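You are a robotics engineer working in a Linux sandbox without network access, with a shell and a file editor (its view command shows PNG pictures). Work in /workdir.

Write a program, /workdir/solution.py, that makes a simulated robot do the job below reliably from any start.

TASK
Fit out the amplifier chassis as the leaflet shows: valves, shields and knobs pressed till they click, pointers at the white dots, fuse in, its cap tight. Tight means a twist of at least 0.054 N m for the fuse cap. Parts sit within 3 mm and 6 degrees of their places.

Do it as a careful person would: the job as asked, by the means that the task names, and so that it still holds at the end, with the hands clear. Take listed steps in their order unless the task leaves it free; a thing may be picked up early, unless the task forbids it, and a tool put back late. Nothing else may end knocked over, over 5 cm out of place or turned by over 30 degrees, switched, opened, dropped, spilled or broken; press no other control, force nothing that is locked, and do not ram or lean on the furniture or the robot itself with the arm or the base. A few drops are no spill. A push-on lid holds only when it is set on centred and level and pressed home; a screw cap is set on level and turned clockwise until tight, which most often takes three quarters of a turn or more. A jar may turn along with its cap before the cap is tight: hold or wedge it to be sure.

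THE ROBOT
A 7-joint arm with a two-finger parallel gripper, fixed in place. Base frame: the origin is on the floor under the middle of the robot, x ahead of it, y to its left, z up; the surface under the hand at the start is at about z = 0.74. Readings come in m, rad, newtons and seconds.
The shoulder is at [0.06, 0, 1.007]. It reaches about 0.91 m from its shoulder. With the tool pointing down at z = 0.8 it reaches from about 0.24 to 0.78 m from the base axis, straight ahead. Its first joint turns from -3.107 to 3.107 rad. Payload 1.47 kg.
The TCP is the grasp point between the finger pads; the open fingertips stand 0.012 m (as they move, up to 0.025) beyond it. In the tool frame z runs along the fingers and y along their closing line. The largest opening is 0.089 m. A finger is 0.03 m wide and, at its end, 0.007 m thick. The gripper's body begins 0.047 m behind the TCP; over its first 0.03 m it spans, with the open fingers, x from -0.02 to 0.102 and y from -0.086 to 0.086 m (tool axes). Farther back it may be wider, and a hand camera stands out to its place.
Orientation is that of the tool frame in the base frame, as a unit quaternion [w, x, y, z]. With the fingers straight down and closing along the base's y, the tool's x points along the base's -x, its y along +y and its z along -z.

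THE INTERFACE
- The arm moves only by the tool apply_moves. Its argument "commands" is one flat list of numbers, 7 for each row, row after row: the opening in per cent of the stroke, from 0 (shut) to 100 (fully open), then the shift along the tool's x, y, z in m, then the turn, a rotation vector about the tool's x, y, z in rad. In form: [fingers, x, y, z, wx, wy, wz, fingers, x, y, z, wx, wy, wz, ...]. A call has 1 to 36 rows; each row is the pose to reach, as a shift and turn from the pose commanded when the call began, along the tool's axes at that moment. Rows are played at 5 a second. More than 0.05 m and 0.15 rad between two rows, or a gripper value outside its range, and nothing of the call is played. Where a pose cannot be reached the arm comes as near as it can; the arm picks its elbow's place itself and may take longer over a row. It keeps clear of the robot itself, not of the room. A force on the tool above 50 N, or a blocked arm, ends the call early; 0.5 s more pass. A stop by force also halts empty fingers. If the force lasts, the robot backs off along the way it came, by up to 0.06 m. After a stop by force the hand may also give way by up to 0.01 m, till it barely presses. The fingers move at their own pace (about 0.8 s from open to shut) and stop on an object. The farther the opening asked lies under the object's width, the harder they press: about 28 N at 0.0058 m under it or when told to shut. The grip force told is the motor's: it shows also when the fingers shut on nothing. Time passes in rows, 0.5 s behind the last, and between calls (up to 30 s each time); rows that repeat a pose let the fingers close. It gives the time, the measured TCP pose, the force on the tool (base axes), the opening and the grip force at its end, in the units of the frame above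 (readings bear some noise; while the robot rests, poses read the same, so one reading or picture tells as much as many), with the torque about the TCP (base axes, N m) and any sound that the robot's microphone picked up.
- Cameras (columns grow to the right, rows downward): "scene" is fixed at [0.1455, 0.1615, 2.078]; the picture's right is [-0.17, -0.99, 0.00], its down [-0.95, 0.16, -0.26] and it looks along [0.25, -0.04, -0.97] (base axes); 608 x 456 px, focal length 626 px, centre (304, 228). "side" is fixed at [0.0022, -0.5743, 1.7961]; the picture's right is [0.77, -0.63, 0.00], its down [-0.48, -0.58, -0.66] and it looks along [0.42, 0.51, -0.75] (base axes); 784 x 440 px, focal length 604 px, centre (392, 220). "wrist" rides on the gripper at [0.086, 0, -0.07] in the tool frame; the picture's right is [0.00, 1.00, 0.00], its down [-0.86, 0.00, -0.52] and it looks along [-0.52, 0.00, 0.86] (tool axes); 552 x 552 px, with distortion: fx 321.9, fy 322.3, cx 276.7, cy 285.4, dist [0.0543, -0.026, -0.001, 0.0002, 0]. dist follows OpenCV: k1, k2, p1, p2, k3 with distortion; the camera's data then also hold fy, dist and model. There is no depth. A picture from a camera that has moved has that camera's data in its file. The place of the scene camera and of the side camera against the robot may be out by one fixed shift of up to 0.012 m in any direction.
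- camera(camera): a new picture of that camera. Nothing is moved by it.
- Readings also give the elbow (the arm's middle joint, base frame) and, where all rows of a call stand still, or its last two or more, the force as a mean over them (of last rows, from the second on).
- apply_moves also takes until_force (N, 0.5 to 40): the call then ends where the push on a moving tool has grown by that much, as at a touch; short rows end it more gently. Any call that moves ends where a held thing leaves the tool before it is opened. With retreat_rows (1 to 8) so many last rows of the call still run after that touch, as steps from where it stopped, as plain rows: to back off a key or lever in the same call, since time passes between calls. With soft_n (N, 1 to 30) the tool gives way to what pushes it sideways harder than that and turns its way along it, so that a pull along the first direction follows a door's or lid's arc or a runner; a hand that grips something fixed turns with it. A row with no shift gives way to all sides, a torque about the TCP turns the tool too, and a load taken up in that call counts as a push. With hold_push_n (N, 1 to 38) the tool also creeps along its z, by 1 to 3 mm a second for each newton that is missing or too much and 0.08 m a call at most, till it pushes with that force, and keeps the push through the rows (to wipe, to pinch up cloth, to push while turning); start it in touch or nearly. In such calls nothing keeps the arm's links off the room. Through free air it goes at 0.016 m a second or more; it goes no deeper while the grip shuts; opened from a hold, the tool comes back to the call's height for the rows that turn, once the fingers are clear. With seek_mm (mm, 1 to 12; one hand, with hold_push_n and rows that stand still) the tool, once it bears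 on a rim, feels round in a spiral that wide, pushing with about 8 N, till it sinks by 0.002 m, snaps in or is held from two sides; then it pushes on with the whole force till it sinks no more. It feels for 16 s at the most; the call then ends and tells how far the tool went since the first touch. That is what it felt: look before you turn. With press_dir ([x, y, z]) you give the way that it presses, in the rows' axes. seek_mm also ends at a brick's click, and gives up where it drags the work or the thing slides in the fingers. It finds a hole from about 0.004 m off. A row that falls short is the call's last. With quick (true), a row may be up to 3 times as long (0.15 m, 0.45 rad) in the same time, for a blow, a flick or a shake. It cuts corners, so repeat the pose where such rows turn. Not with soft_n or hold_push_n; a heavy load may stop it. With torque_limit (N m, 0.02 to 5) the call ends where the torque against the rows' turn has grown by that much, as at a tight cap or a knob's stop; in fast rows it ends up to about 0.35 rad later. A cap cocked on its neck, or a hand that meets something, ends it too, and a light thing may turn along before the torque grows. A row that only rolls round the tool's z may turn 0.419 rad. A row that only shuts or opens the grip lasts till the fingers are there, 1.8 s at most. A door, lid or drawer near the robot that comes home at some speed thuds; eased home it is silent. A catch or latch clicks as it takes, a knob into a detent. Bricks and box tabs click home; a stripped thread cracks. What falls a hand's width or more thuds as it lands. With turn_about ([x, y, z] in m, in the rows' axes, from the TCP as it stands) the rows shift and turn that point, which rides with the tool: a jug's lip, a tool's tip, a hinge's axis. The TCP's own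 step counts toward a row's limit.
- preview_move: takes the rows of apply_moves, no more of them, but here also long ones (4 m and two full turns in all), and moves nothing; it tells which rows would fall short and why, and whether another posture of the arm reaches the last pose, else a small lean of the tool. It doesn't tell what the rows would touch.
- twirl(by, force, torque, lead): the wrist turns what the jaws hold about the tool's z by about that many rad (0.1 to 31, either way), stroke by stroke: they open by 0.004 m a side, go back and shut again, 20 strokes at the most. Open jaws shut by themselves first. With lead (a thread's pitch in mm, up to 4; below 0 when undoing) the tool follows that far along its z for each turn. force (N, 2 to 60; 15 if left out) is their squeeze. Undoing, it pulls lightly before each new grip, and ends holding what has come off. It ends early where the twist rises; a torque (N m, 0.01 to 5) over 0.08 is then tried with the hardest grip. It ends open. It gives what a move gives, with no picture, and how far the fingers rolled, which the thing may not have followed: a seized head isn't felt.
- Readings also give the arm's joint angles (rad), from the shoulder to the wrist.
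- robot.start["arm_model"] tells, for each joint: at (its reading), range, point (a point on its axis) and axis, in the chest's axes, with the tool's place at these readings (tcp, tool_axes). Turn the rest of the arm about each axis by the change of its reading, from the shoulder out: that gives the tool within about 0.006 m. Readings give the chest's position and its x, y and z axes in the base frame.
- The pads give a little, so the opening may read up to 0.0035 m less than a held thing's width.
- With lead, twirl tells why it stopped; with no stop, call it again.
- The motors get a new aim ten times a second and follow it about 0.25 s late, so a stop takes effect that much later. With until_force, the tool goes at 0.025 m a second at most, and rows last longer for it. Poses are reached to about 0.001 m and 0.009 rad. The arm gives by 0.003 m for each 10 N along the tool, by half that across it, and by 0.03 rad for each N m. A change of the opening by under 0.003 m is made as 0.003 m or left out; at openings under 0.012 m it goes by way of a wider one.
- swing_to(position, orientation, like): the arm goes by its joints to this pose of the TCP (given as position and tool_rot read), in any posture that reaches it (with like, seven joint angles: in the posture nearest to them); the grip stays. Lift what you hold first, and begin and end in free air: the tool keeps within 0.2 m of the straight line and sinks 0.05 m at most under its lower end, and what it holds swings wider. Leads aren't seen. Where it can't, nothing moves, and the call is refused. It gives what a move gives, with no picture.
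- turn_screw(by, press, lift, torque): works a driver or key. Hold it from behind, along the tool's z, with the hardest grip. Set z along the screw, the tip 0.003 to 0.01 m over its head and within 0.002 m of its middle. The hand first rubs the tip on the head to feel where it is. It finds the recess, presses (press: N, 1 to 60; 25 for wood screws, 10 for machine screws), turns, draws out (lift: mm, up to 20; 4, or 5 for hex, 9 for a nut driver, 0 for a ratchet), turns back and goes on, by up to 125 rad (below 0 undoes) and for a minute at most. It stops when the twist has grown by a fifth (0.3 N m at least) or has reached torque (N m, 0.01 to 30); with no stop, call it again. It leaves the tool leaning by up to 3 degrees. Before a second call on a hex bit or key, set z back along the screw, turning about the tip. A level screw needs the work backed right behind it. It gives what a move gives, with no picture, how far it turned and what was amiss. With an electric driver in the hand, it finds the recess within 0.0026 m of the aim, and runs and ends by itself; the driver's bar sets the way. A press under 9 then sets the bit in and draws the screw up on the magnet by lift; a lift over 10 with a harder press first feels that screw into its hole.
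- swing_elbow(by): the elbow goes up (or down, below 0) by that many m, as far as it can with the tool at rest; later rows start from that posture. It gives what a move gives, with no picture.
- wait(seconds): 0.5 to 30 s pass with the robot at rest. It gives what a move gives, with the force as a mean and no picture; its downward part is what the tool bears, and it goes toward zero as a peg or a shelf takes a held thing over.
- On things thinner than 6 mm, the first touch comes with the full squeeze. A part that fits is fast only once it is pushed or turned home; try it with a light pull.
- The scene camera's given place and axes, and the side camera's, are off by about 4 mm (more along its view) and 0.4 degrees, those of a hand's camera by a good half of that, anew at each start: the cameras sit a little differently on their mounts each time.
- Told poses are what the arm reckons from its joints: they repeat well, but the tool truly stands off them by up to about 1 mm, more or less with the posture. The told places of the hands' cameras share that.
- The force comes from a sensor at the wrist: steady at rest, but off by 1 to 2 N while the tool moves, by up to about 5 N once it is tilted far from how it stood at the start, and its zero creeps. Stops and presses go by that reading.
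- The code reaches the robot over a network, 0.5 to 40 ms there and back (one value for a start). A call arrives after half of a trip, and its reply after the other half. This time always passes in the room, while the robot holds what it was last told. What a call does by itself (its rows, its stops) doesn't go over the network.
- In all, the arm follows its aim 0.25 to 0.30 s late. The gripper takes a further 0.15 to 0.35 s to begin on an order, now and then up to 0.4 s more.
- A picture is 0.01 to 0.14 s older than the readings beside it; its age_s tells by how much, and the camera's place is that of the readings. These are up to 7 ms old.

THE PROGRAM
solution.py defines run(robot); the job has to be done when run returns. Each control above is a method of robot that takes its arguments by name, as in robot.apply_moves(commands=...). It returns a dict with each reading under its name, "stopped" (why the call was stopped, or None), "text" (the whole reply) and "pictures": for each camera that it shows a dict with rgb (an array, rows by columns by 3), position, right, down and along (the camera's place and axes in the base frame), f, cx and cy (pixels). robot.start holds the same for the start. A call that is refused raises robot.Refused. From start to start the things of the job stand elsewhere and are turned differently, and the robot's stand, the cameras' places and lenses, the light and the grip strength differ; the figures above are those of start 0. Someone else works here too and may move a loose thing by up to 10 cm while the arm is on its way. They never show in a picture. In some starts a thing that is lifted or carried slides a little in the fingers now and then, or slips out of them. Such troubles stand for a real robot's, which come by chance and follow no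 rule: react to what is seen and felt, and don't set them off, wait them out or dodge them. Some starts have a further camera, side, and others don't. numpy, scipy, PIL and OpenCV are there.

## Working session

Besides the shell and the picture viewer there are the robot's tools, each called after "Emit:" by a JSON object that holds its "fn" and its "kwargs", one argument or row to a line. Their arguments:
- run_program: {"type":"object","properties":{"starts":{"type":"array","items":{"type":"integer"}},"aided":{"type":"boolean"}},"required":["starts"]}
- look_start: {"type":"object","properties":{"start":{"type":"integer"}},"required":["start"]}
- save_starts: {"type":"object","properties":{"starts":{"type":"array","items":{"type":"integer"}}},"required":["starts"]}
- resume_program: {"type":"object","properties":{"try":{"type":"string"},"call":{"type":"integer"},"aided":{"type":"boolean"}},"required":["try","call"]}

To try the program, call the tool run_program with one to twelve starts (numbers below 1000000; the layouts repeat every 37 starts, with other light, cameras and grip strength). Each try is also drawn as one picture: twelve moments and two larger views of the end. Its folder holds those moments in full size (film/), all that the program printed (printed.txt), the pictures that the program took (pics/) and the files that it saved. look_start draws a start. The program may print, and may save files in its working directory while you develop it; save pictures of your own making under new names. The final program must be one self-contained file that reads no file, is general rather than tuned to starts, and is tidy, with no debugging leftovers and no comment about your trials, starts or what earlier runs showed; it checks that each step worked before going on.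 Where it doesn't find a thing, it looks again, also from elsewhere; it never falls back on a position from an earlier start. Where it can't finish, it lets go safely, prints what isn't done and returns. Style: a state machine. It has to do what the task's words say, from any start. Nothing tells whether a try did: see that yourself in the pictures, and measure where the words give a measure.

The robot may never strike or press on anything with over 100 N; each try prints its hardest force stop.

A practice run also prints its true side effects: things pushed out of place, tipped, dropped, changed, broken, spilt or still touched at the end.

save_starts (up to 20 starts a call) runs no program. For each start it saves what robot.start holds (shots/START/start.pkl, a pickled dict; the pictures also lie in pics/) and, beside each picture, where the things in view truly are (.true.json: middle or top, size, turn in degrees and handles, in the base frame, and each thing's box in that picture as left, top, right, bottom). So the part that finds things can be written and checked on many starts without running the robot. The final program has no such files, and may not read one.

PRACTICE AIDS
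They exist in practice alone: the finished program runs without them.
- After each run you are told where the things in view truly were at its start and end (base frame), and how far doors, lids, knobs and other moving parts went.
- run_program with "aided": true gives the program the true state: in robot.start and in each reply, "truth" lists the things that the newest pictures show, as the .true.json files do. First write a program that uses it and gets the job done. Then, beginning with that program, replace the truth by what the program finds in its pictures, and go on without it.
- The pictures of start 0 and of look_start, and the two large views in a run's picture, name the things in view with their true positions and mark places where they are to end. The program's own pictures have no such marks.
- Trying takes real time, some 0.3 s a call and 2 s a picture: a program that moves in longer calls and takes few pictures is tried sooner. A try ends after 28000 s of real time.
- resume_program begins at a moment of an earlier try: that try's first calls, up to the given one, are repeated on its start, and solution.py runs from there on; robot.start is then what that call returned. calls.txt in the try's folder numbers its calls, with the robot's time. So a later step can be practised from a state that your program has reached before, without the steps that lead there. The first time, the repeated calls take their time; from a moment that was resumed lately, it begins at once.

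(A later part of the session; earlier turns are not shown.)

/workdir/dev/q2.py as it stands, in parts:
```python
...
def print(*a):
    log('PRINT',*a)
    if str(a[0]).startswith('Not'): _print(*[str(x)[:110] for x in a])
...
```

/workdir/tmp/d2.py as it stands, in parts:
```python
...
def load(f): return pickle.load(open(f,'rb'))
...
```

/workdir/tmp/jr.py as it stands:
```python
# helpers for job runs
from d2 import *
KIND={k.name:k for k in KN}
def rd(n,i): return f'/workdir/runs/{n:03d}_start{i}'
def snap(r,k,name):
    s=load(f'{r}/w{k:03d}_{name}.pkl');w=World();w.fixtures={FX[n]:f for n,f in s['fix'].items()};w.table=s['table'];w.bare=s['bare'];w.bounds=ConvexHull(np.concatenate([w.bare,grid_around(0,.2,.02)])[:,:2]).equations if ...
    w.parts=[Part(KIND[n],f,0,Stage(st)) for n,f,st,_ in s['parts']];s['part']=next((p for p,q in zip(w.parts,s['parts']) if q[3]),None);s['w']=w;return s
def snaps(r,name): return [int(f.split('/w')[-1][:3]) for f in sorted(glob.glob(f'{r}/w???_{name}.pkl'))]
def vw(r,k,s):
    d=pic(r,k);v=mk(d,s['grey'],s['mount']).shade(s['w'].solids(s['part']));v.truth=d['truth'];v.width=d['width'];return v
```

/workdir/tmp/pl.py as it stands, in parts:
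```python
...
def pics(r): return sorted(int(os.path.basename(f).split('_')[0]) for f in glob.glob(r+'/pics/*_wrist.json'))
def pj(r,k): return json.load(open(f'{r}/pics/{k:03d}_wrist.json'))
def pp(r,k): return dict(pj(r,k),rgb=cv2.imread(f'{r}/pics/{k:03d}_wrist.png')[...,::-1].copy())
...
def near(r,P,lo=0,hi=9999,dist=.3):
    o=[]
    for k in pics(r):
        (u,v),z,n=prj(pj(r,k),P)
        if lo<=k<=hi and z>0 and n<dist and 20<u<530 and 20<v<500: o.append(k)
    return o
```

Emit:
{"fn": "run_program", "kwargs": {
  "starts": [256,257,258,259,260,261,262]
}}

```text
start 256: the program ran to its end; ended at 1249 s after 669 calls; force stops 0; side effects: none; picture: runs/037_start256/film.png
truly, at the start (base frame, m): amplifier chassis middle [0.306, 0.431, 0.796], turned 57.0 degrees; amplifier fuse middle [0.419, 0.221, 0.761], turned -45.0 degrees; small valve middle [0.177, 0.699, 0.784], turned -46.0 degrees; small valve middle [0.082, 0.704, 0.784], turned -46.0 degrees; small valve middle [0.084, 0.609, 0.784], turned -46.0 degrees; valve shield middle [0.458, 0.441, 0.754], turned -51.0 degrees; valve shield middle [0.559, 0.262, 0.787], turned -45.0 degrees; black output valve middle [0.128, 0.75, 0.795], turned -46.0 degrees; black output valve middle [0.035, 0.659, 0.795], turned -46.0 degrees; brown rectifier valve middle [0.13, 0.654, 0.792], turned -46.0 degrees; red knob middle [0.513, 0.216, 0.766], turned 5.0 degrees; cream knob middle [0.45, 0.327, 0.75], turned 179.0 degrees; fuse cap middle [0.432, 0.135, 0.751], turned -80.0 degrees; fittings block middle [0.488, 0.241, 0.748], turned -45.0 degrees
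truly, at the end (base frame, m): amplifier chassis middle [0.306, 0.431, 0.796], turned 57.0 degrees; small valve middle [0.311, 0.428, 0.826], turned -98.0 degrees; small valve middle [0.278, 0.377, 0.825], turned 177.0 degrees; small valve middle [0.246, 0.325, 0.825], turned 87.0 degrees; valve shield middle [0.278, 0.377, 0.827], turned -22.0 degrees; valve shield middle [0.245, 0.325, 0.827], turned 45.0 degrees; black output valve middle [0.375, 0.536, 0.842], turned -172.0 degrees; black output valve middle [0.341, 0.483, 0.842], turned 117.0 degrees; brown rectifier valve middle [0.255, 0.463, 0.839], turned 118.0 degrees; red knob middle [0.294, 0.294, 0.807], turned 56.0 degrees; cream knob middle [0.327, 0.345, 0.807], turned 57.0 degrees; fuse cap middle [0.428, 0.503, 0.81], turned 29.0 degrees; fittings block middle [0.488, 0.241, 0.748], turned -45.0 degrees
Done: the small valve at V1.
Done: the small valve at V2.
Done: the small valve at V3.
Done: the shield at V1.
pick: the shield is not where it was seen
The shield is not where it was; looking for it.
set_down: stopped in row 6: the held thing left the tool; the commanded pose is now the measured one
Done: the shield at V2.
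Done: the brown valve at V6.
Done: the black valve at V4.
Done: the black valve at V5.
Done: the red knob at VOLUME.
Done: the cream knob at TONE.
Done: the fuse at FUSE.
Done: the fuse cap at FUSE.

start 257: the program ran to its end; ended at 1145 s after 613 calls; force stops 1, the hardest at 50 N; side effects: none; picture: runs/037_start257/film.png
truly, at the start (base frame, m): amplifier chassis middle [0.412, 0.461, 0.796], turned 64.0 degrees; amplifier fuse middle [0.575, 0.21, 0.761], turned -38.0 degrees; small valve middle [0.344, 0.74, 0.751], turned -132.0 degrees; small valve middle [0.209, 0.653, 0.784], turned -44.0 degrees; small valve middle [0.215, 0.558, 0.784], turned -44.0 degrees; valve shield middle [0.654, 0.31, 0.787], turned -38.0 degrees; valve shield middle [0.708, 0.266, 0.787], turned -38.0 degrees; black output valve middle [0.254, 0.7, 0.795], turned -44.0 degrees; black output valve middle [0.164, 0.606, 0.795], turned -44.0 degrees; brown rectifier valve middle [0.259, 0.605, 0.792], turned -44.0 degrees; red knob middle [0.668, 0.215, 0.766], turned 12.0 degrees; cream knob middle [0.612, 0.351, 0.751], turned 20.0 degrees; fuse cap middle [0.63, 0.167, 0.767], turned -38.0 degrees
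truly, at the end (base frame, m): amplifier chassis middle [0.412, 0.461, 0.796], turned 64.0 degrees; amplifier fuse middle [0.526, 0.546, 0.801], turned -16.0 degrees; small valve middle [0.418, 0.458, 0.825], turned 79.0 degrees; small valve middle [0.39, 0.403, 0.826], turned 63.0 degrees; small valve middle [0.364, 0.349, 0.825], turned 74.0 degrees; valve shield middle [0.364, 0.349, 0.827], turned 55.0 degrees; valve shield middle [0.391, 0.404, 0.827], turned -145.0 degrees; black output valve middle [0.47, 0.573, 0.842], turned 43.0 degrees; black output valve middle [0.442, 0.516, 0.842], turned 103.0 degrees; brown rectifier valve middle [0.359, 0.487, 0.839], turned 114.0 degrees; red knob middle [0.416, 0.323, 0.807], turned 64.0 degrees; cream knob middle [0.443, 0.378, 0.807], turned 64.0 degrees; fuse cap middle [0.526, 0.545, 0.81], turned 18.0 degrees; fittings block middle [0.641, 0.237, 0.748], turned -38.0 degrees; valve block middle [0.234, 0.629, 0.751], turned -44.0 degrees
Done: the small valve at V1.
Done: the small valve at V2.
Done: the small valve at V3.
Done: the shield at V1.
Done: the shield at V2.
Done: the brown valve at V6.
Done: the black valve at V4.
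Done: the black valve at V5.
Done: the red knob at VOLUME.
Done: the cream knob at TONE.
Done: the fuse at FUSE.
Done: the fuse cap at FUSE.

start 258: the program ran to its end; ended at 1142 s after 613 calls; force stops 0; side effects: none; picture: runs/037_start258/film.png
truly, at the start (base frame, m): amplifier chassis middle [0.466, 0.383, 0.796], turned 55.0 degrees; amplifier fuse middle [0.613, 0.205, 0.761], turned -45.0 degrees; small valve middle [0.37, 0.665, 0.751], turned 135.0 degrees; small valve middle [0.264, 0.613, 0.784], turned -47.0 degrees; small valve middle [0.265, 0.517, 0.784], turned -47.0 degrees; valve shield middle [0.593, 0.355, 0.754], turned 82.0 degrees; valve shield middle [0.753, 0.245, 0.787], turned -45.0 degrees; black output valve middle [0.311, 0.657, 0.795], turned -47.0 degrees; black output valve middle [0.217, 0.568, 0.795], turned -47.0 degrees; brown rectifier valve middle [0.312, 0.562, 0.792], turned -47.0 degrees; red knob middle [0.707, 0.199, 0.766], turned 5.0 degrees; cream knob middle [0.65, 0.286, 0.766], turned 19.0 degrees; fuse cap middle [0.669, 0.093, 0.751], turned -45.0 degrees; fittings block middle [0.682, 0.224, 0.748], turned -45.0 degrees
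truly, at the end (base frame, m): amplifier chassis middle [0.466, 0.383, 0.796], turned 55.0 degrees; amplifier fuse middle [0.59, 0.451, 0.801], turned 145.0 degrees; small valve middle [0.471, 0.38, 0.825], turned -76.0 degrees; small valve middle [0.436, 0.33, 0.825], turned 55.0 degrees; small valve middle [0.402, 0.28, 0.825], turned 66.0 degrees; valve shield middle [0.436, 0.33, 0.827], turned 26.0 degrees; valve shield middle [0.402, 0.28, 0.827], turned 30.0 degrees; black output valve middle [0.539, 0.486, 0.842], turned 45.0 degrees; black output valve middle [0.503, 0.434, 0.842], turned 96.0 degrees; brown rectifier valve middle [0.416, 0.417, 0.839], turned 105.0 degrees; red knob middle [0.449, 0.247, 0.807], turned 56.0 degrees; cream knob middle [0.484, 0.297, 0.807], turned 54.0 degrees; fuse cap middle [0.59, 0.451, 0.81], turned 24.0 degrees; fittings block middle [0.682, 0.224, 0.748], turned -45.0 degrees; valve block middle [0.288, 0.587, 0.751], turned -47.0 degrees
Done: the small valve at V1.
Done: the small valve at V2.
Done: the small valve at V3.
Done: the shield at V1.
Done: the shield at V2.
Done: the brown valve at V6.
Done: the black valve at V4.
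Done: the black valve at V5.
Done: the red knob at VOLUME.
Done: the cream knob at TONE.
Done: the fuse at FUSE.
Done: the fuse cap at FUSE.

start 259: the program ran to its end; ended at 1026 s after 559 calls; force stops 2, the hardest at 50 N; side effects: none; picture: runs/037_start259/film.png
truly, at the start (base frame, m): amplifier chassis middle [0.448, 0.118, 0.796], turned -95.0 degrees; amplifier fuse middle [0.446, -0.149, 0.761], turned -86.0 degrees; small valve middle [0.571, 0.35, 0.784], turned -88.0 degrees; small valve middle [0.503, 0.418, 0.784], turned -88.0 degrees; small valve middle [0.441, 0.345, 0.784], turned -88.0 degrees; valve shield middle [0.573, -0.141, 0.787], turned -86.0 degrees; valve shield middle [0.577, -0.21, 0.787], turned -86.0 degrees; black output valve middle [0.568, 0.42, 0.795], turned -88.0 degrees; black output valve middle [0.439, 0.416, 0.795], turned -88.0 degrees; brown rectifier valve middle [0.506, 0.348, 0.792], turned -88.0 degrees; red knob middle [0.512, -0.215, 0.766], turned -36.0 degrees; cream knob middle [0.507, -0.097, 0.75], turned -177.0 degrees; fuse cap middle [0.451, -0.219, 0.767], turned -86.0 degrees
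truly, at the end (base frame, m): amplifier chassis middle [0.448, 0.118, 0.796], turned -95.0 degrees; amplifier fuse middle [0.373, -0.002, 0.801], turned 106.0 degrees; small valve middle [0.442, 0.119, 0.825], turned -125.0 degrees; small valve middle [0.447, 0.179, 0.825], turned -145.0 degrees; small valve middle [0.452, 0.24, 0.826], turned -125.0 degrees; valve shield middle [0.453, 0.24, 0.827], turned -151.0 degrees; valve shield middle [0.447, 0.179, 0.827], turned -159.0 degrees; black output valve middle [0.435, -0.007, 0.842], turned -95.0 degrees; black output valve middle [0.44, 0.055, 0.842], turned -95.0 degrees; brown rectifier valve middle [0.508, 0.113, 0.839], turned -95.0 degrees; red knob middle [0.395, 0.245, 0.807], turned -96.0 degrees; cream knob middle [0.39, 0.184, 0.807], turned -97.0 degrees; fuse cap middle [0.373, -0.002, 0.81], turned 62.0 degrees; fittings block middle [0.51, -0.18, 0.748], turned -86.0 degrees; amplifier leaflet middle [0.794, 0.183, 0.873], turned -94.0 degrees
Done: the small valve at V1.
Done: the small valve at V2.
Done: the small valve at V3.
Done: the shield at V1.
insert: stopped in row 4: the held thing left the tool; the commanded pose is now the measured one
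Done: the shield at V2.
Done: the brown valve at V6.
Done: the black valve at V4.
Done: the black valve at V5.
Done: the red knob at VOLUME.
Done: the cream knob at TONE.
Done: the fuse at FUSE.
Done: the fuse cap at FUSE.

start 260: the program ran to its end; ended at 1200 s after 649 calls; force stops 1, the hardest at 50 N; side effects: none; picture: runs/037_start260/film.png
truly, at the start (base frame, m): amplifier chassis middle [0.353, 0.417, 0.796], turned -46.0 degrees; amplifier fuse middle [0.465, 0.192, 0.761], turned -41.0 degrees; small valve middle [0.267, 0.596, 0.75], turned -61.0 degrees; small valve middle [0.112, 0.616, 0.784], turned -41.0 degrees; small valve middle [0.189, 0.525, 0.751], turned 49.0 degrees; valve shield middle [0.549, 0.287, 0.787], turned -41.0 degrees; valve shield middle [0.601, 0.241, 0.787], turned -41.0 degrees; black output valve middle [0.154, 0.665, 0.795], turned -41.0 degrees; black output valve middle [0.07, 0.566, 0.795], turned -41.0 degrees; brown rectifier valve middle [0.165, 0.57, 0.792], turned -41.0 degrees; red knob middle [0.558, 0.192, 0.766], turned 9.0 degrees; cream knob middle [0.483, 0.286, 0.751], turned 38.0 degrees; fuse cap middle [0.497, 0.093, 0.751], turned 70.0 degrees; valve block middle [0.139, 0.593, 0.751], turned -41.0 degrees
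truly, at the end (base frame, m): amplifier chassis middle [0.353, 0.417, 0.796], turned -46.0 degrees; amplifier fuse middle [0.394, 0.282, 0.801], turned -167.0 degrees; small valve middle [0.349, 0.413, 0.825], turned 0.0 degrees; small valve middle [0.264, 0.501, 0.825], turned -96.0 degrees; small valve middle [0.306, 0.457, 0.825], turned -50.0 degrees; valve shield middle [0.264, 0.5, 0.827], turned 114.0 degrees; valve shield middle [0.306, 0.456, 0.827], turned 103.0 degrees; black output valve middle [0.438, 0.324, 0.842], turned -46.0 degrees; black output valve middle [0.395, 0.37, 0.842], turned -46.0 degrees; brown rectifier valve middle [0.396, 0.458, 0.839], turned -46.0 degrees; red knob middle [0.222, 0.46, 0.807], turned -46.0 degrees; cream knob middle [0.264, 0.416, 0.807], turned -47.0 degrees; fuse cap middle [0.394, 0.281, 0.81], turned 54.0 degrees; fittings block middle [0.532, 0.216, 0.748], turned -41.0 degrees
Done: the small valve at V1.
Done: the small valve at V2.
The small valve is not where it was; looking for it.
Done: the small valve at V3.
Done: the shield at V1.
Done: the shield at V2.
Done: the brown valve at V6.
Done: the black valve at V4.
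Done: the black valve at V5.
Done: the red knob at VOLUME.
Done: the cream knob at TONE.
Done: the fuse at FUSE.
Done: the fuse cap at FUSE.

start 261: the program ran to its end; ended at 1239 s after 655 calls; force stops 0; side effects: none; picture: runs/037_start261/film.png
truly, at the start (base frame, m): amplifier chassis middle [0.431, 0.113, 0.796], turned 169.0 degrees; amplifier fuse middle [0.403, -0.09, 0.761], turned -90.0 degrees; small valve middle [0.543, 0.359, 0.784], turned -93.0 degrees; small valve middle [0.482, 0.433, 0.784], turned -93.0 degrees; small valve middle [0.413, 0.367, 0.784], turned -93.0 degrees; valve shield middle [0.596, -0.081, 0.754], turned -38.0 degrees; valve shield middle [0.59, -0.14, 0.763], turned 0.0 degrees; black output valve middle [0.547, 0.429, 0.795], turned -93.0 degrees; black output valve middle [0.369, 0.494, 0.755], turned 106.0 degrees; brown rectifier valve middle [0.478, 0.363, 0.792], turned -93.0 degrees; red knob middle [0.465, -0.16, 0.766], turned -40.0 degrees; cream knob middle [0.472, -0.059, 0.766], turned 23.0 degrees; fuse cap middle [0.288, -0.148, 0.751], turned 138.0 degrees; valve block middle [0.48, 0.398, 0.751], turned -93.0 degrees; amplifier leaflet middle [0.732, 0.255, 0.873], turned -88.0 degrees
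truly, at the end (base frame, m): amplifier chassis middle [0.431, 0.113, 0.796], turned 169.0 degrees; amplifier fuse middle [0.319, 0.199, 0.801], turned -132.0 degrees; small valve middle [0.432, 0.119, 0.825], turned 139.0 degrees; small valve middle [0.492, 0.107, 0.825], turned 119.0 degrees; small valve middle [0.552, 0.096, 0.825], turned 140.0 degrees; valve shield middle [0.552, 0.096, 0.827], turned -17.0 degrees; valve shield middle [0.492, 0.107, 0.827], turned 108.0 degrees; black output valve middle [0.369, 0.126, 0.842], turned 169.0 degrees; black output valve middle [0.307, 0.138, 0.842], turned 84.0 degrees; brown rectifier valve middle [0.42, 0.054, 0.839], turned 169.0 degrees; red knob middle [0.562, 0.153, 0.807], turned 170.0 degrees; cream knob middle [0.502, 0.164, 0.807], turned 167.0 degrees; fuse cap middle [0.319, 0.199, 0.81], turned -41.0 degrees; valve block middle [0.48, 0.398, 0.751], turned -93.0 degrees; amplifier leaflet middle [0.732, 0.255, 0.873], turned -88.0 degrees
Done: the small valve at V1.
Done: the small valve at V2.
Done: the small valve at V3.
Done: the shield at V1.
pick: the shield is not where it was seen
The shield is not where it was; looking for it.
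Done: the shield at V2.
Done: the brown valve at V6.
Done: the black valve at V4.
Done: the black valve at V5.
Done: the red knob at VOLUME.
Done: the cream knob at TONE.
Done: the fuse at FUSE.
Done: the fuse cap at FUSE.

start 262: the program ran to its end; ended at 974 s after 555 calls; force stops 2, the hardest at 50 N; side effects: none; picture: runs/037_start262/film.png
truly, at the start (base frame, m): amplifier chassis middle [0.419, 0.371, 0.796], turned -43.0 degrees; amplifier fuse middle [0.583, 0.165, 0.761], turned -48.0 degrees; small valve middle [0.343, 0.61, 0.784], turned -45.0 degrees; small valve middle [0.248, 0.615, 0.784], turned -45.0 degrees; small valve middle [0.251, 0.519, 0.784], turned -45.0 degrees; valve shield middle [0.601, 0.265, 0.754], turned 131.0 degrees; valve shield middle [0.724, 0.198, 0.787], turned -48.0 degrees; black output valve middle [0.294, 0.66, 0.795], turned -45.0 degrees; black output valve middle [0.201, 0.569, 0.795], turned -45.0 degrees; brown rectifier valve middle [0.297, 0.565, 0.792], turned -45.0 degrees; red knob middle [0.676, 0.155, 0.766], turned 2.0 degrees; cream knob middle [0.629, 0.207, 0.766], turned -118.0 degrees; fuse cap middle [0.594, 0.071, 0.751], turned -78.0 degrees; fittings block middle [0.652, 0.181, 0.748], turned -48.0 degrees
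truly, at the end (base frame, m): amplifier chassis middle [0.419, 0.371, 0.796], turned -43.0 degrees; small valve middle [0.415, 0.367, 0.825], turned -74.0 degrees; small valve middle [0.371, 0.409, 0.825], turned -84.0 degrees; small valve middle [0.326, 0.451, 0.825], turned -74.0 degrees; valve shield middle [0.371, 0.409, 0.827], turned 96.0 degrees; valve shield middle [0.326, 0.451, 0.827], turned 39.0 degrees; black output valve middle [0.509, 0.283, 0.842], turned -34.0 degrees; black output valve middle [0.463, 0.326, 0.842], turned -43.0 degrees; brown rectifier valve middle [0.46, 0.415, 0.839], turned -44.0 degrees; red knob middle [0.287, 0.408, 0.807], turned -44.0 degrees; cream knob middle [0.331, 0.367, 0.807], turned -44.0 degrees; fuse cap middle [0.467, 0.238, 0.81], turned -100.0 degrees; fittings block middle [0.652, 0.181, 0.748], turned -48.0 degrees
Done: the small valve at V1.
Done: the small valve at V2.
Done: the small valve at V3.
Done: the shield at V1.
Done: the shield at V2.
Done: the brown valve at V6.
Done: the black valve at V4.
Done: the black valve at V5.
Done: the red knob at VOLUME.
Done: the cream knob at TONE.
Done: the fuse at FUSE.
Done: the fuse cap at FUSE.
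```

```bash
cd /workdir && cat tmp/f2.py; ls runs/037_start256 ; ls runs/037_start256/pics | tail -8; for s in 256 259; do echo == $s; grep -n "left the tool" runs/037_start$s/*.txt | cut -c1-330; done
```

```text
from pl import *
CH={228:(.39,.473,30),229:(.409,.318,-124),230:(.426,.438,-43),231:(.469,.399,-136),232:(.431,.477,-40),233:(.485,0,-90),234:(.377,.322,-154),
235:(.29,.441,-120),236:(.429,.455,-135),237:(.398,.429,-140),238:(.455,.502,-46),239:(.485,0,-90),241:(.361,.33,-119)}
def at(s,x,y,z):
    cx,cy,a=CH[s];a=np.radians(a);return np.array([cx+x*np.cos(a)-y*np.sin(a),cy+x*np.sin(a)+y*np.cos(a),z])
def rd(s): return f'../runs/{26 if s<235 else 27:03d}_start{s}'
if __name__=='__main__':
    T=[]
    for s in CH:
        r=rd(s);P=at(s,.126,-.064,.807);ks=near(r,P,dist=.22);k=ks[-1]
        d=pp(r,k);(u,v),z,n=prj(d,P);im=cv2.resize(cv2.getRectSubPix(d['rgb'],(100,100),(float(u),float(v))),None,fx=2,fy=2,interpolation=cv2.INTER_CUBIC)
        cv2.putText(im,f'{s}:{k}',(2,12),0,.45,(255,255,0));T.append(im[...,::-1])
    T.append(T[0]*0)
    cv2.imwrite('a.png',np.vstack([np.hstack(T[:7]),np.hstack(T[7:])]))
calls.txt
film
film.png
pics
printed.txt
solution.py
672_wrist.json
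672_wrist.png
674_wrist.json
674_wrist.png
678_wrist.json
678_wrist.png
686_wrist.json
686_wrist.png
== 256
runs/037_start256/printed.txt:7:set_down: stopped in row 6: the held thing left the tool; the commanded pose is now the measured one
== 259
runs/037_start259/printed.txt:5:insert: stopped in row 4: the held thing left the tool; the commanded pose is now the measured one
```

View /workdir/runs/037_start256/film.png

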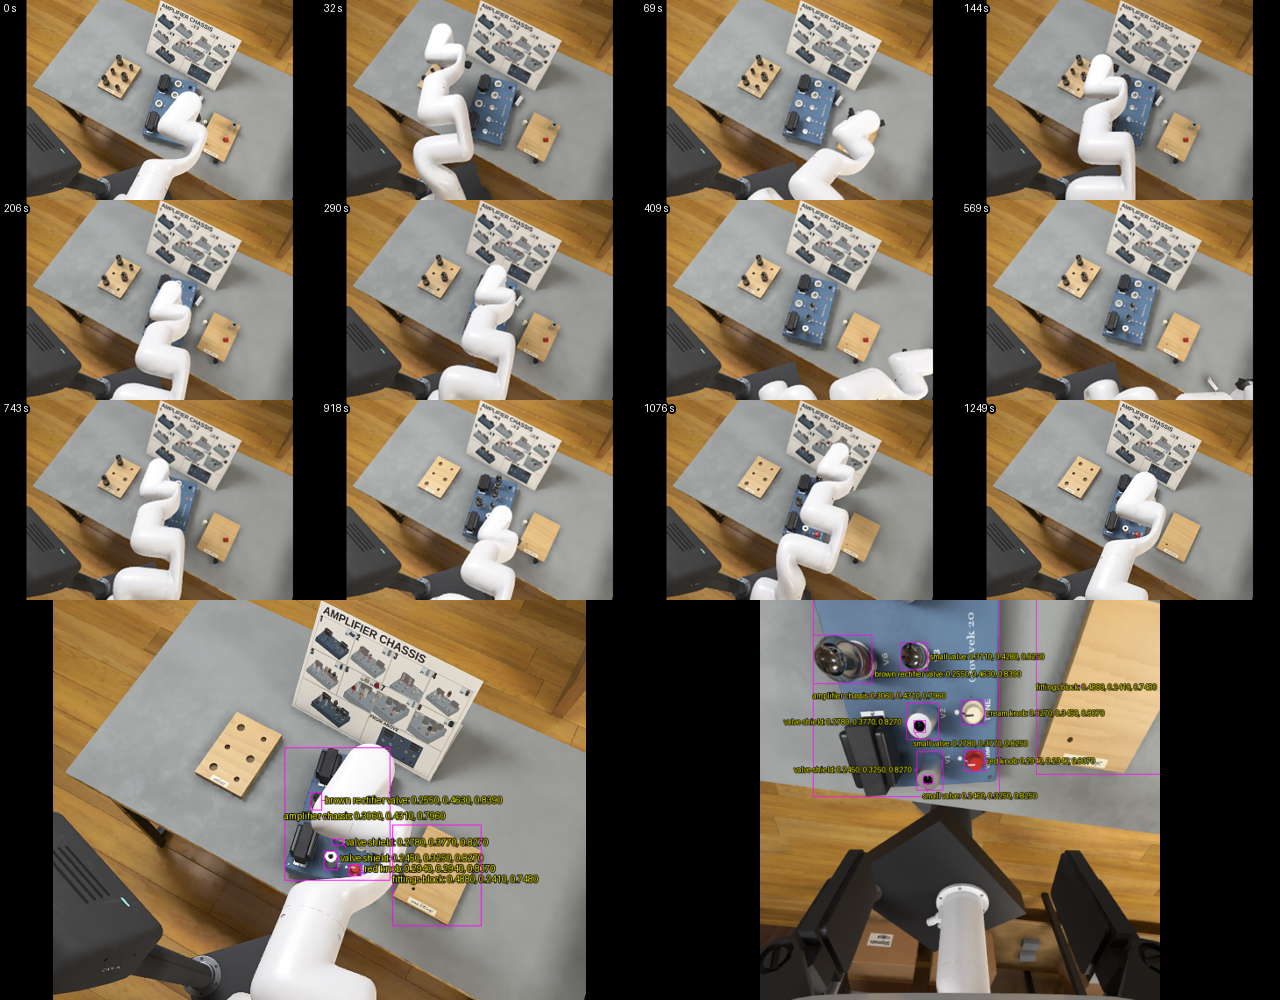

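```bash
cd /workdir && cat tmp/pl.py | head -40; head -3 runs/037_start256/calls.txt | cut -c1-200; for s in 249 250 251 252 253 254 255; do ls runs/035_start$s | tr '\n' ' '; echo; done; grep -n -i -E "stop|left" runs/037_start256/calls.txt | cut -c1-160 | head; grep -n "def set_down" -A48 solution.py
```

```text
# helpers for plain runs (pics/ only)
from jr import *
import json,os,pickle
def pics(r): return sorted(int(os.path.basename(f).split('_')[0]) for f in glob.glob(r+'/pics/*_wrist.json'))
def pj(r,k): return json.load(open(f'{r}/pics/{k:03d}_wrist.json'))
def pp(r,k): return dict(pj(r,k),rgb=cv2.imread(f'{r}/pics/{k:03d}_wrist.png')[...,::-1].copy())
def prj(d,P):
    v=np.array(P)-d['position'];z=v@d['along'];x=np.array([v@d['right'],v@d['down']])/z;r2=x@x;x=x*(1+d['dist'][0]*r2+d['dist'][1]*r2*r2)
    return x*d['f']+(d['cx'],d['cy']),z,norm(v)
def crops(r,P,ks,half=40,sc=2,cols=8,out='a.png'):
    T=[]
    for k in ks:
        d=pp(r,k);(u,v),z,n=prj(d,P);im=cv2.getRectSubPix(d['rgb'],(2*half,2*half),(float(u),float(v)));im=cv2.resize(im,None,fx=sc,fy=sc,interpolation=cv2.INTER_CUBIC)
        cv2.putText(im,str(k),(2,12),0,.45,(255,255,0));T.append(im[...,::-1])
    while len(T)%cols: T.append(T[0]*0)
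    if os.path.exists(out): os.remove(out)
    cv2.imwrite(out,np.vstack([np.hstack(T[i:i+cols]) for i in range(0,len(T),cols)]))
def near(r,P,lo=0,hi=9999,dist=.3):
    o=[]
    for k in pics(r):
        (u,v),z,n=prj(pj(r,k),P)
        if lo<=k<=hi and z>0 and n<dist and 20<u<530 and 20<v<500: o.append(k)
    return o
1 0.1 s camera
2 0.1 s camera
3 3.5 s apply_moves
calls.txt film film.png pics printed.txt solution.py 
calls.txt film film.png pics printed.txt solution.py 
calls.txt film film.png pics printed.txt solution.py 
calls.txt film film.png pics printed.txt solution.py 
calls.txt film film.png pics printed.txt solution.py 
calls.txt film film.png pics printed.txt solution.py 
calls.txt film film.png pics printed.txt solution.py 
1772:    def set_down(self):
1773-        """Stands or lays the part on the free spot, to take it again in a better way.
1774-
1775-        The table is felt for from well above: a part that has slid in the fingers meets it early.
1776-        """
1777-        arm, part, target = self.arm, self.part, self.plan.put @ self.plan.grip.frame
1778-        self.carry(shift(z=0.045) @ target)
1779-        arm.feel(shift(z=0.008) @ target @ inverse(self.grip.frame))
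1780-        if not arm.feel(shift(z=-0.02) @ target @ inverse(self.grip.frame), 2.5, 0.0015):
1781-            raise Trouble('the table was not met')
1782-        self.let_go(self.plan.goal.stage)
1783-        heading, ground = np.arctan2(part.frame[1, 2], part.frame[0, 2]), self.world.ground(part.middle)
1784-        part.frame = pose(ground) if part.upright else lying(self.kind, ground[None], heading)[0]
1785-        return State.INSPECT if self.surveyed else State.SURVEY
1786-
1787-    def insert(self):
1788-        """Lowers the part into its seat, hopping about a little if it meets the rim."""
1789-        arm, world, descent = self.arm, self.world, DESCENTS[self.kind]
1790-        spin = inverse(self.plan.goal.frames[0]) @ self.plan.put @ self.plan.grip.frame
1791-        self.carry(world.seat(self.seat, descent.clear + 20) @ spin)
1792-        self.check_chassis()
1793-        closing, height = axis_of(arm.aim, 1), descent.clear
1794-        arm.sounds = ''
1795-        for aside, across in HOPS:
1796-            hop = pose((aside * np.cross(closing, Z) + across * closing) * descent.hop * MM)
1797-            over, under = (hop @ world.seat(self.seat, level) @ spin @ inverse(self.grip.frame)
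1798-                           for level in (height + 4, descent.lowest - 5 * (self.kind in VALVES)))
1799-            if arm.feel(over, GUARD):
1800-                continue
1801-            unloaded = arm.force
1802-            arm.feel(under, 5 if self.kind is CAP else 3, 0.003)
1803-            height = self.height_of(arm.tool @ self.grip.frame)
1804-            low_enough = height < descent.entered and self.kind not in VALVES
1805-            if low_enough or self.sinks(unloaded) or self.is_fast(0.004, GUARD):
1806-                self.let_go(Stage.SET_IN)
1807-                return self.fastening
1808-        raise Trouble(f'the {self.kind.name} would not go in at {self.seat}')
1809-
1810-    def align(self):
1811-        """Turns a knob on its shaft till it points at its white dot: before it is pressed, and if need be after."""
1812-        arm, knob, rest = self.arm, self.kind, DESCENTS[self.kind].home + 1
1813-        width, seat = 2 * knob.solids[-1].half[0], self.world.seat(self.seat, rest)
1814-        tool, pressed = self.hover(rest + knob.hold + 2, width, width + 0.02), self.part.stage is Stage.PRESSED
1815-        for _ in range(5):
1816-            view = self.eyes.glance(self.part)
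1817-            seen = settle(knob, seat, [view])
1818-            if not shows_under_hand(seen, view) or norm(place_of(seen.frame) - place_of(seat)) > 3 * MM:
1819-                self.touch_top()
1820-                raise Trouble(f'the {knob.name} was not seen on its shaft')
```

```bash
cd /workdir && grep -n "def insert" -A60 solution.py | head -130
```

```text
1787:    def insert(self):
1788-        """Lowers the part into its seat, hopping about a little if it meets the rim."""
1789-        arm, world, descent = self.arm, self.world, DESCENTS[self.kind]
1790-        spin = inverse(self.plan.goal.frames[0]) @ self.plan.put @ self.plan.grip.frame
1791-        self.carry(world.seat(self.seat, descent.clear + 20) @ spin)
1792-        self.check_chassis()
1793-        closing, height = axis_of(arm.aim, 1), descent.clear
1794-        arm.sounds = ''
1795-        for aside, across in HOPS:
1796-            hop = pose((aside * np.cross(closing, Z) + across * closing) * descent.hop * MM)
1797-            over, under = (hop @ world.seat(self.seat, level) @ spin @ inverse(self.grip.frame)
1798-                           for level in (height + 4, descent.lowest - 5 * (self.kind in VALVES)))
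1799-            if arm.feel(over, GUARD):
1800-                continue
1801-            unloaded = arm.force
1802-            arm.feel(under, 5 if self.kind is CAP else 3, 0.003)
1803-            height = self.height_of(arm.tool @ self.grip.frame)
1804-            low_enough = height < descent.entered and self.kind not in VALVES
1805-            if low_enough or self.sinks(unloaded) or self.is_fast(0.004, GUARD):
1806-                self.let_go(Stage.SET_IN)
1807-                return self.fastening
1808-        raise Trouble(f'the {self.kind.name} would not go in at {self.seat}')
1809-
1810-    def align(self):
1811-        """Turns a knob on its shaft till it points at its white dot: before it is pressed, and if need be after."""
1812-        arm, knob, rest = self.arm, self.kind, DESCENTS[self.kind].home + 1
1813-        width, seat = 2 * knob.solids[-1].half[0], self.world.seat(self.seat, rest)
1814-        tool, pressed = self.hover(rest + knob.hold + 2, width, width + 0.02), self.part.stage is Stage.PRESSED
1815-        for _ in range(5):
1816-            view = self.eyes.glance(self.part)
1817-            seen = settle(knob, seat, [view])
1818-            if not shows_under_hand(seen, view) or norm(place_of(seen.frame) - place_of(seat)) > 3 * MM:
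1819-                self.touch_top()
1820-                raise Trouble(f'the {knob.name} was not seen on its shaft')
1821-            error = turn_between(pointing(knob, seen.frame, [view]), seat)[2]
1822-            if abs(error) < np.radians(4 if pressed else 2):
1823-                return self.next_step() if pressed else State.PRESS
1824-            arm.feel(tool)
1825-            arm.jaws(width - 0.004)
1826-            tool = tool @ turn(Z, -error)
1827-            arm.line(tool, torque_limit=0.2)
1828-            arm.jaws(width + 0.016)
1829-            arm.rise(0.025, 0.008)
1830-        raise Trouble(f'the {knob.name} would not point at its dot')
1831-
1832-    def press(self):
1833-        """Presses straight down on the part, harder and harder, till it clicks. The fuse only has to be right down."""
1834-        arm, home = self.arm, self.touch_top()
1835-
1836-        def is_home():
1837-            return arm.tool[2, 3] < home[2, 3] + 2.5 * MM and ('snap' in arm.sounds or self.kind is FUSE)
1838-
1839-        for force in range(6, 10 if self.kind is FUSE else 52, 2):
1840-            if not is_home():
1841-                self.push(home, force)
1842-        done = is_home()
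1843-        self.push(home, 0)
1844-        arm.rise(0.012)
1845-        if not done:
1846-            self.part.stage = Stage.STOOD_UP
1847-            raise Trouble(f'the {self.kind.name} did not go home')
```

```bash
cd /workdir/tmp && cat > f3.py <<'EOF'
from pl import *
# the fuse holder's place: the tool's place in the pictures just before the first twirl
import re
CH={256:(.306,.431,57),257:(.412,.461,64),258:(.466,.383,55),259:(.448,.118,-95),260:(.353,.417,-46),261:(.431,.113,169),262:(.419,.371,-43)}
def truth(s):
    for n in (s%37,s%37+37,s%37+74):
        for f in sorted(glob.glob(f'../shots/{n}/**/*.true.json',recursive=True)):
            t=json.load(open(f))
            t=t if isinstance(t,list) else t.get('things',t)
            for o in t:
                if isinstance(o,dict) and 'chassis' in o.get('name',''): return o
for s in range(249,257): print(s,truth(s))
EOF
python3 f3.py | cut -c1-260; awk '$2>380 && $2<720' ../runs/037_start256/calls.txt | awk '{print $1":"int($2)}' | awk 'NR%12==1' | tr '\n' ' '
```

```text
249 {'name': 'amplifier chassis', 'centre': [0.289, 0.512, 0.796], 'size': [0.32, 0.19, 0.113], 'yaw': 48.0, 'tilt': 0, 'foot_top_z': [0.74, 0.853], 'box': [199, 146, 355, 335]}
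250 {'name': 'amplifier chassis', 'centre': [0.289, 0.485, 0.796], 'size': [0.32, 0.19, 0.113], 'yaw': -37.0, 'tilt': 0, 'foot_top_z': [0.74, 0.853], 'box': [203, 108, 371, 268]}
251 {'name': 'amplifier chassis', 'centre': [0.287, 0.443, 0.796], 'size': [0.32, 0.19, 0.113], 'yaw': 48.0, 'tilt': 0, 'foot_top_z': [0.74, 0.853], 'box': [242, 147, 389, 313]}
252 {'name': 'amplifier chassis', 'centre': [0.226, 0.496, 0.796], 'size': [0.32, 0.19, 0.113], 'yaw': 43.0, 'tilt': 0, 'foot_top_z': [0.74, 0.853], 'box': [227, 165, 352, 364]}
253 {'name': 'amplifier chassis', 'centre': [0.272, 0.484, 0.796], 'size': [0.32, 0.19, 0.113], 'yaw': -45.0, 'tilt': 0, 'foot_top_z': [0.74, 0.853], 'box': [203, 179, 399, 315]}
254 {'name': 'amplifier chassis', 'centre': [0.445, -0.05, 0.796], 'size': [0.32, 0.19, 0.113], 'yaw': -59.0, 'tilt': 0, 'foot_top_z': [0.74, 0.853], 'box': [226, 137, 403, 278]}
255 {'name': 'amplifier chassis', 'centre': [0.252, 0.48, 0.796], 'size': [0.32, 0.19, 0.113], 'yaw': 55.0, 'tilt': 0, 'foot_top_z': [0.74, 0.853], 'box': [234, 169, 336, 330]}
256 {'name': 'amplifier chassis', 'centre': [0.306, 0.431, 0.796], 'size': [0.32, 0.19, 0.113], 'yaw': 57.0, 'tilt': 0, 'foot_top_z': [0.74, 0.853], 'box': [224, 143, 384, 291]}
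218:381 230:414 242:438 254:464 266:491 278:518 290:551 302:577 314:607 326:635 338:654 350:670 362:683 374:707 
```

```bash
cd /workdir/tmp && cat >> f3.py <<'EOF'
T=[]
for s in range(249,263):
    o=truth(s);cx,cy=o['centre'][:2];a=np.radians(o['yaw']);x,y=.126,-.064
    P=np.array([cx+x*np.cos(a)-y*np.sin(a),cy+x*np.sin(a)+y*np.cos(a),.807])
    r=f'../runs/{35 if s<256 else 37:03d}_start{s}';k=near(r,P,dist=.22)[-1]
    d=pp(r,k);(u,v),z,n=prj(d,P);im=cv2.resize(cv2.getRectSubPix(d['rgb'],(100,100),(float(u),float(v))),None,fx=2,fy=2,interpolation=cv2.INTER_CUBIC)
    cv2.putText(im,f'{s}:{k}',(2,12),0,.45,(255,255,0));T.append(im[...,::-1])
cv2.imwrite('a.png',np.vstack([np.hstack(T[:7]),np.hstack(T[7:])]))
r='../runs/037_start256'
ks=[k for k in pics(r) if 200<=k<=400];print(ks)
T=[]
for k in ks:
    im=cv2.resize(pp(r,k)['rgb'],(140,140),interpolation=cv2.INTER_AREA);cv2.putText(im,str(k),(2,12),0,.45,(255,0,0));T.append(im[...,::-1])
while len(T)%10:T.append(T[0]*0)
cv2.imwrite('b.png',np.vstack([np.hstack(T[i:i+10]) for i in range(0,len(T),10)]))
EOF
rm -f a.png b.png; python3 f3.py | tail -1 | cut -c1-600
```

```text
[201, 209, 250, 253, 257, 273, 277, 281, 284, 287, 291, 294, 296, 298, 302, 304, 306, 308, 313, 324, 327, 330, 332, 335, 338, 343, 358, 360, 363, 373]
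```

View /workdir/tmp/a.png

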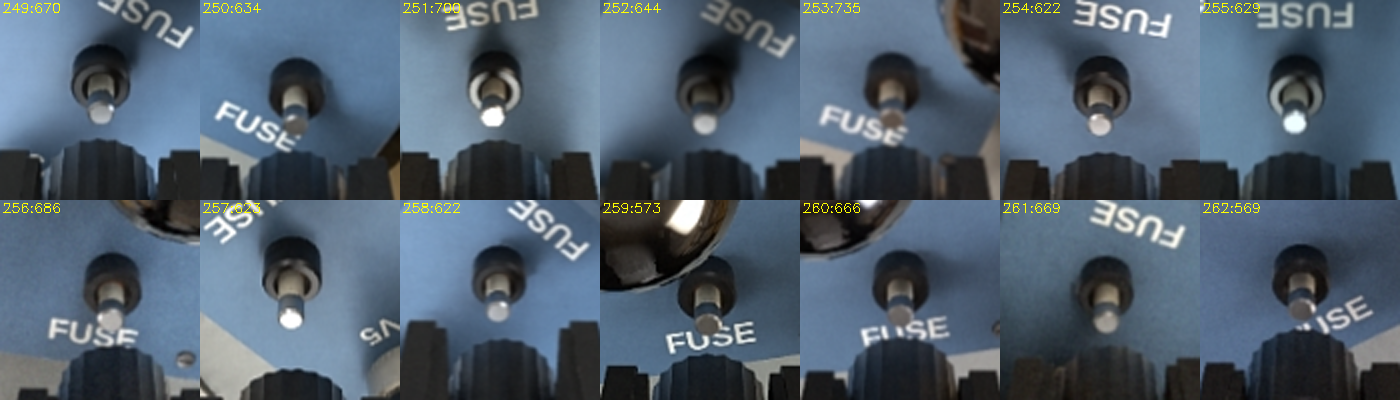

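View /workdir/tmp/b.png

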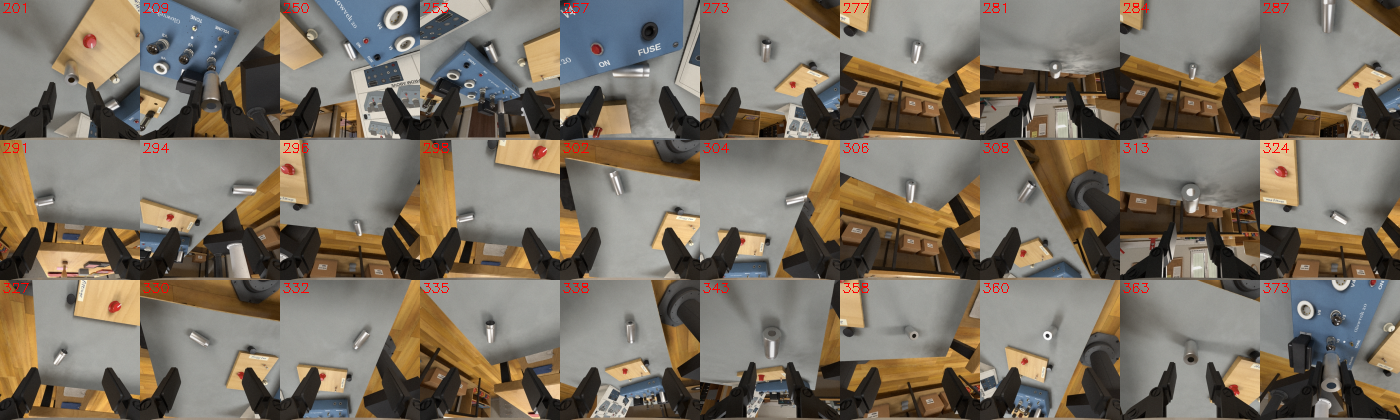

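```bash
cd /workdir/tmp && cat > f4.py <<'EOF'
from pl import *
import sys
def top(r,k,c,half=.15,n=150,z=.754):
    d=pp(r,k);g=np.linspace(half,-half,n);X,Y=np.meshgrid(c[0]+g,c[1]+g,indexing='ij')
    v=np.stack([X,Y,X*0+z],-1)-d['position'];zz=v@d['along'];x=v@d['right']/zz;y=v@d['down']/zz;r2=x*x+y*y;f=1+d['dist'][0]*r2+d['dist'][1]*r2*r2
    u=x*f*d['f']+d['cx'];w=y*f*d['f']+d['cy'];u[(zz<=0)|(r2>2)]=-9
    im=cv2.remap(d['rgb'],u.astype('f4'),w.astype('f4'),cv2.INTER_LINEAR)
    cv2.drawMarker(im,(n//2,n//2),(0,255,0),0,8);cv2.putText(im,str(k),(2,12),0,.45,(255,0,0));return im[...,::-1]
r='../runs/037_start256'
d=pj(r,273);print({k:v for k,v in d.items() if k in('position','clock','age_s')})
def hit(d,u,v):
    ray=np.array(d['along'])+(u-d['cx'])/d['f']*np.array(d['right'])+(v-d['cy'])/d['f']*np.array(d['down']);p=np.array(d['position']);return p+ray*(.754-p[2])/ray[2]
c=hit(d,66*552/140,50*552/140);print(c)
T=[top(r,k,c) for k in (273,277,281,284,287,291,294,296,298,302,304,306,308,313,324,327,330,332,335,338)]
cv2.imwrite('a.png',np.vstack([np.hstack(T[:10]),np.hstack(T[10:])]))
EOF
rm -f a.png; python3 f4.py; grep camera ../runs/037_start256/calls.txt | awk '$2>380 && $2<600 {printf "%s:%s ",$1,$2}'
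```

```text
{'position': [0.5108, -0.1044, 0.9652], 'age_s': 0.087}
[0.57 0.02 0.75]
219:381.2 222:392.6 237:426.8 240:433.1 244:443.7 247:447.1 250:453.4 253:461.7 256:467.5 258:470.8 260:474.4 263:482.9 265:486.4 267:491.2 269:496.1 273:509.8 284:535.6 286:539.1 289:547.7 291:551.1 294:558.3 297:564.5 301:575.6 
```

View /workdir/tmp/a.png

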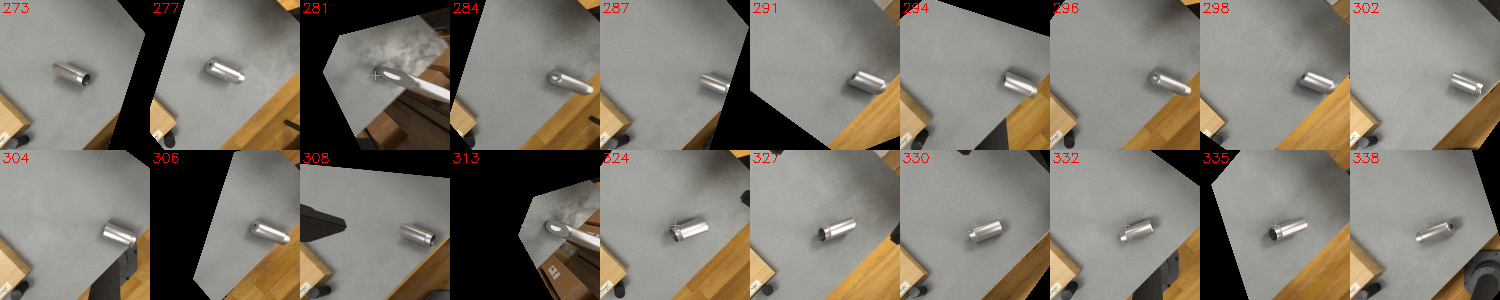

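```bash
cd /workdir && md5sum solution.py runs/035_start249/solution.py runs/037_start262/solution.py && python3 -m py_compile solution.py && grep -n -E "^(import|from) " solution.py; echo "-- leftovers:"; grep -n -i -E "open\(|imwrite|imread|pickle|np\.(load|save)|truth|debug|TODO|time\.sleep" solution.py; echo "-- end:"; tail -62 solution.py
```

```text
e404403719149925f848f20059724542  solution.py
e404403719149925f848f20059724542  runs/035_start249/solution.py
e404403719149925f848f20059724542  runs/037_start262/solution.py
7:import collections
8:import contextlib
9:import functools
10:import itertools
11:from dataclasses import dataclass, replace
12:from enum import Enum, IntEnum, auto
14:import cv2
15:import numpy as np
16:from scipy.spatial import ConvexHull, cKDTree
17:from scipy.spatial.transform import Rotation
-- leftovers:
-- end:
        arm, start, before = self.arm, self.arm.aim, self.arm.force[2]
        for _ in range(3):
            if not arm.feel(backed_off(start, height), force, height / 4):
                return False
            if arm.force[2] < before - force / 2:
                break
        arm.line(start, 0.004)
        return True

    def sinks(self, unloaded):
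        """Whether the held part sinks under a light push, as it does in its seat but not on the rim.

        A valve is then pushed on, giving way to the side, till its socket holds it upright.
        """
        arm = self.arm
        tool, touched = arm.aim.copy(), arm.tool[2, 3]
        for force in (12, 14, 16, 16) if self.kind in VALVES else (12,):
            self.push(tool, force)
            tool[:2, 3] = (place_of(arm.tool) + 0.3 * MM * (arm.force - unloaded))[:2]
            sunk = touched - arm.tool[2, 3] > 0.8 * MM
            if not sunk or 'snap' in arm.sounds:
                break
        self.push(tool, 0)
        return sunk or 'snap' in arm.sounds

    def push(self, tool, force):
        """Bears straight down along the tool pose's plumb line with about that force, allowing for the arm's give."""
        arm = self.arm
        give = arm.kinematics.give(arm.joints) @ (-force * Z)
        try:
            arm.line(pose(give + Z * (arm.tool[2, 3] - tool[2, 3])) @ tool, 0.003)
        except Trouble:
            if 'snap' not in arm.sounds:
                raise

    def hover(self, height, width, opening):
        """Brings the hand upright over the seat. Returns its pose with the fingertips at that height and width."""
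        arm = self.arm
        tools, costs = self.planner.upright_hand(self.world.seat(self.seat, height), width, self.part)
        tool = tools[np.argmin(costs + 0.3 * norm(turn_between(arm.aim, tools)))]
        if norm(step_between(arm.aim, tool) * (5, 5, 0, 1, 1, 1)) > 0.11:
            self.eyes.approach(shift(z=0.03) @ tool, opening=opening)
        arm.jaws(opening)
        return tool

    def touch_top(self):
        """Sets the shut fingertips on the part to feel how deep it sits. Returns their pose for when it is home."""
        arm, descent = self.arm, DESCENTS[self.kind]
        home = self.hover(descent.home + self.kind.length / MM, 0, 0)
        if not (arm.feel(shift(z=0.016) @ home, GUARD) or arm.feel(shift(z=-0.006) @ home, 2.5, 0.002)):
            self.part.stage = Stage.LOOSE
            raise Trouble(f'the {self.kind.name} is not in its seat')
        height = descent.home + (arm.tool[2, 3] - home[2, 3]) / MM
        self.part.frame = self.world.seat(self.seat, height)
        if height > descent.entered + 1.5:
            self.part.stage = Stage.STOOD_UP
            raise Trouble(f'the {self.kind.name} sits on the rim')
        return home


def run(robot):
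    Job(robot).run()
```

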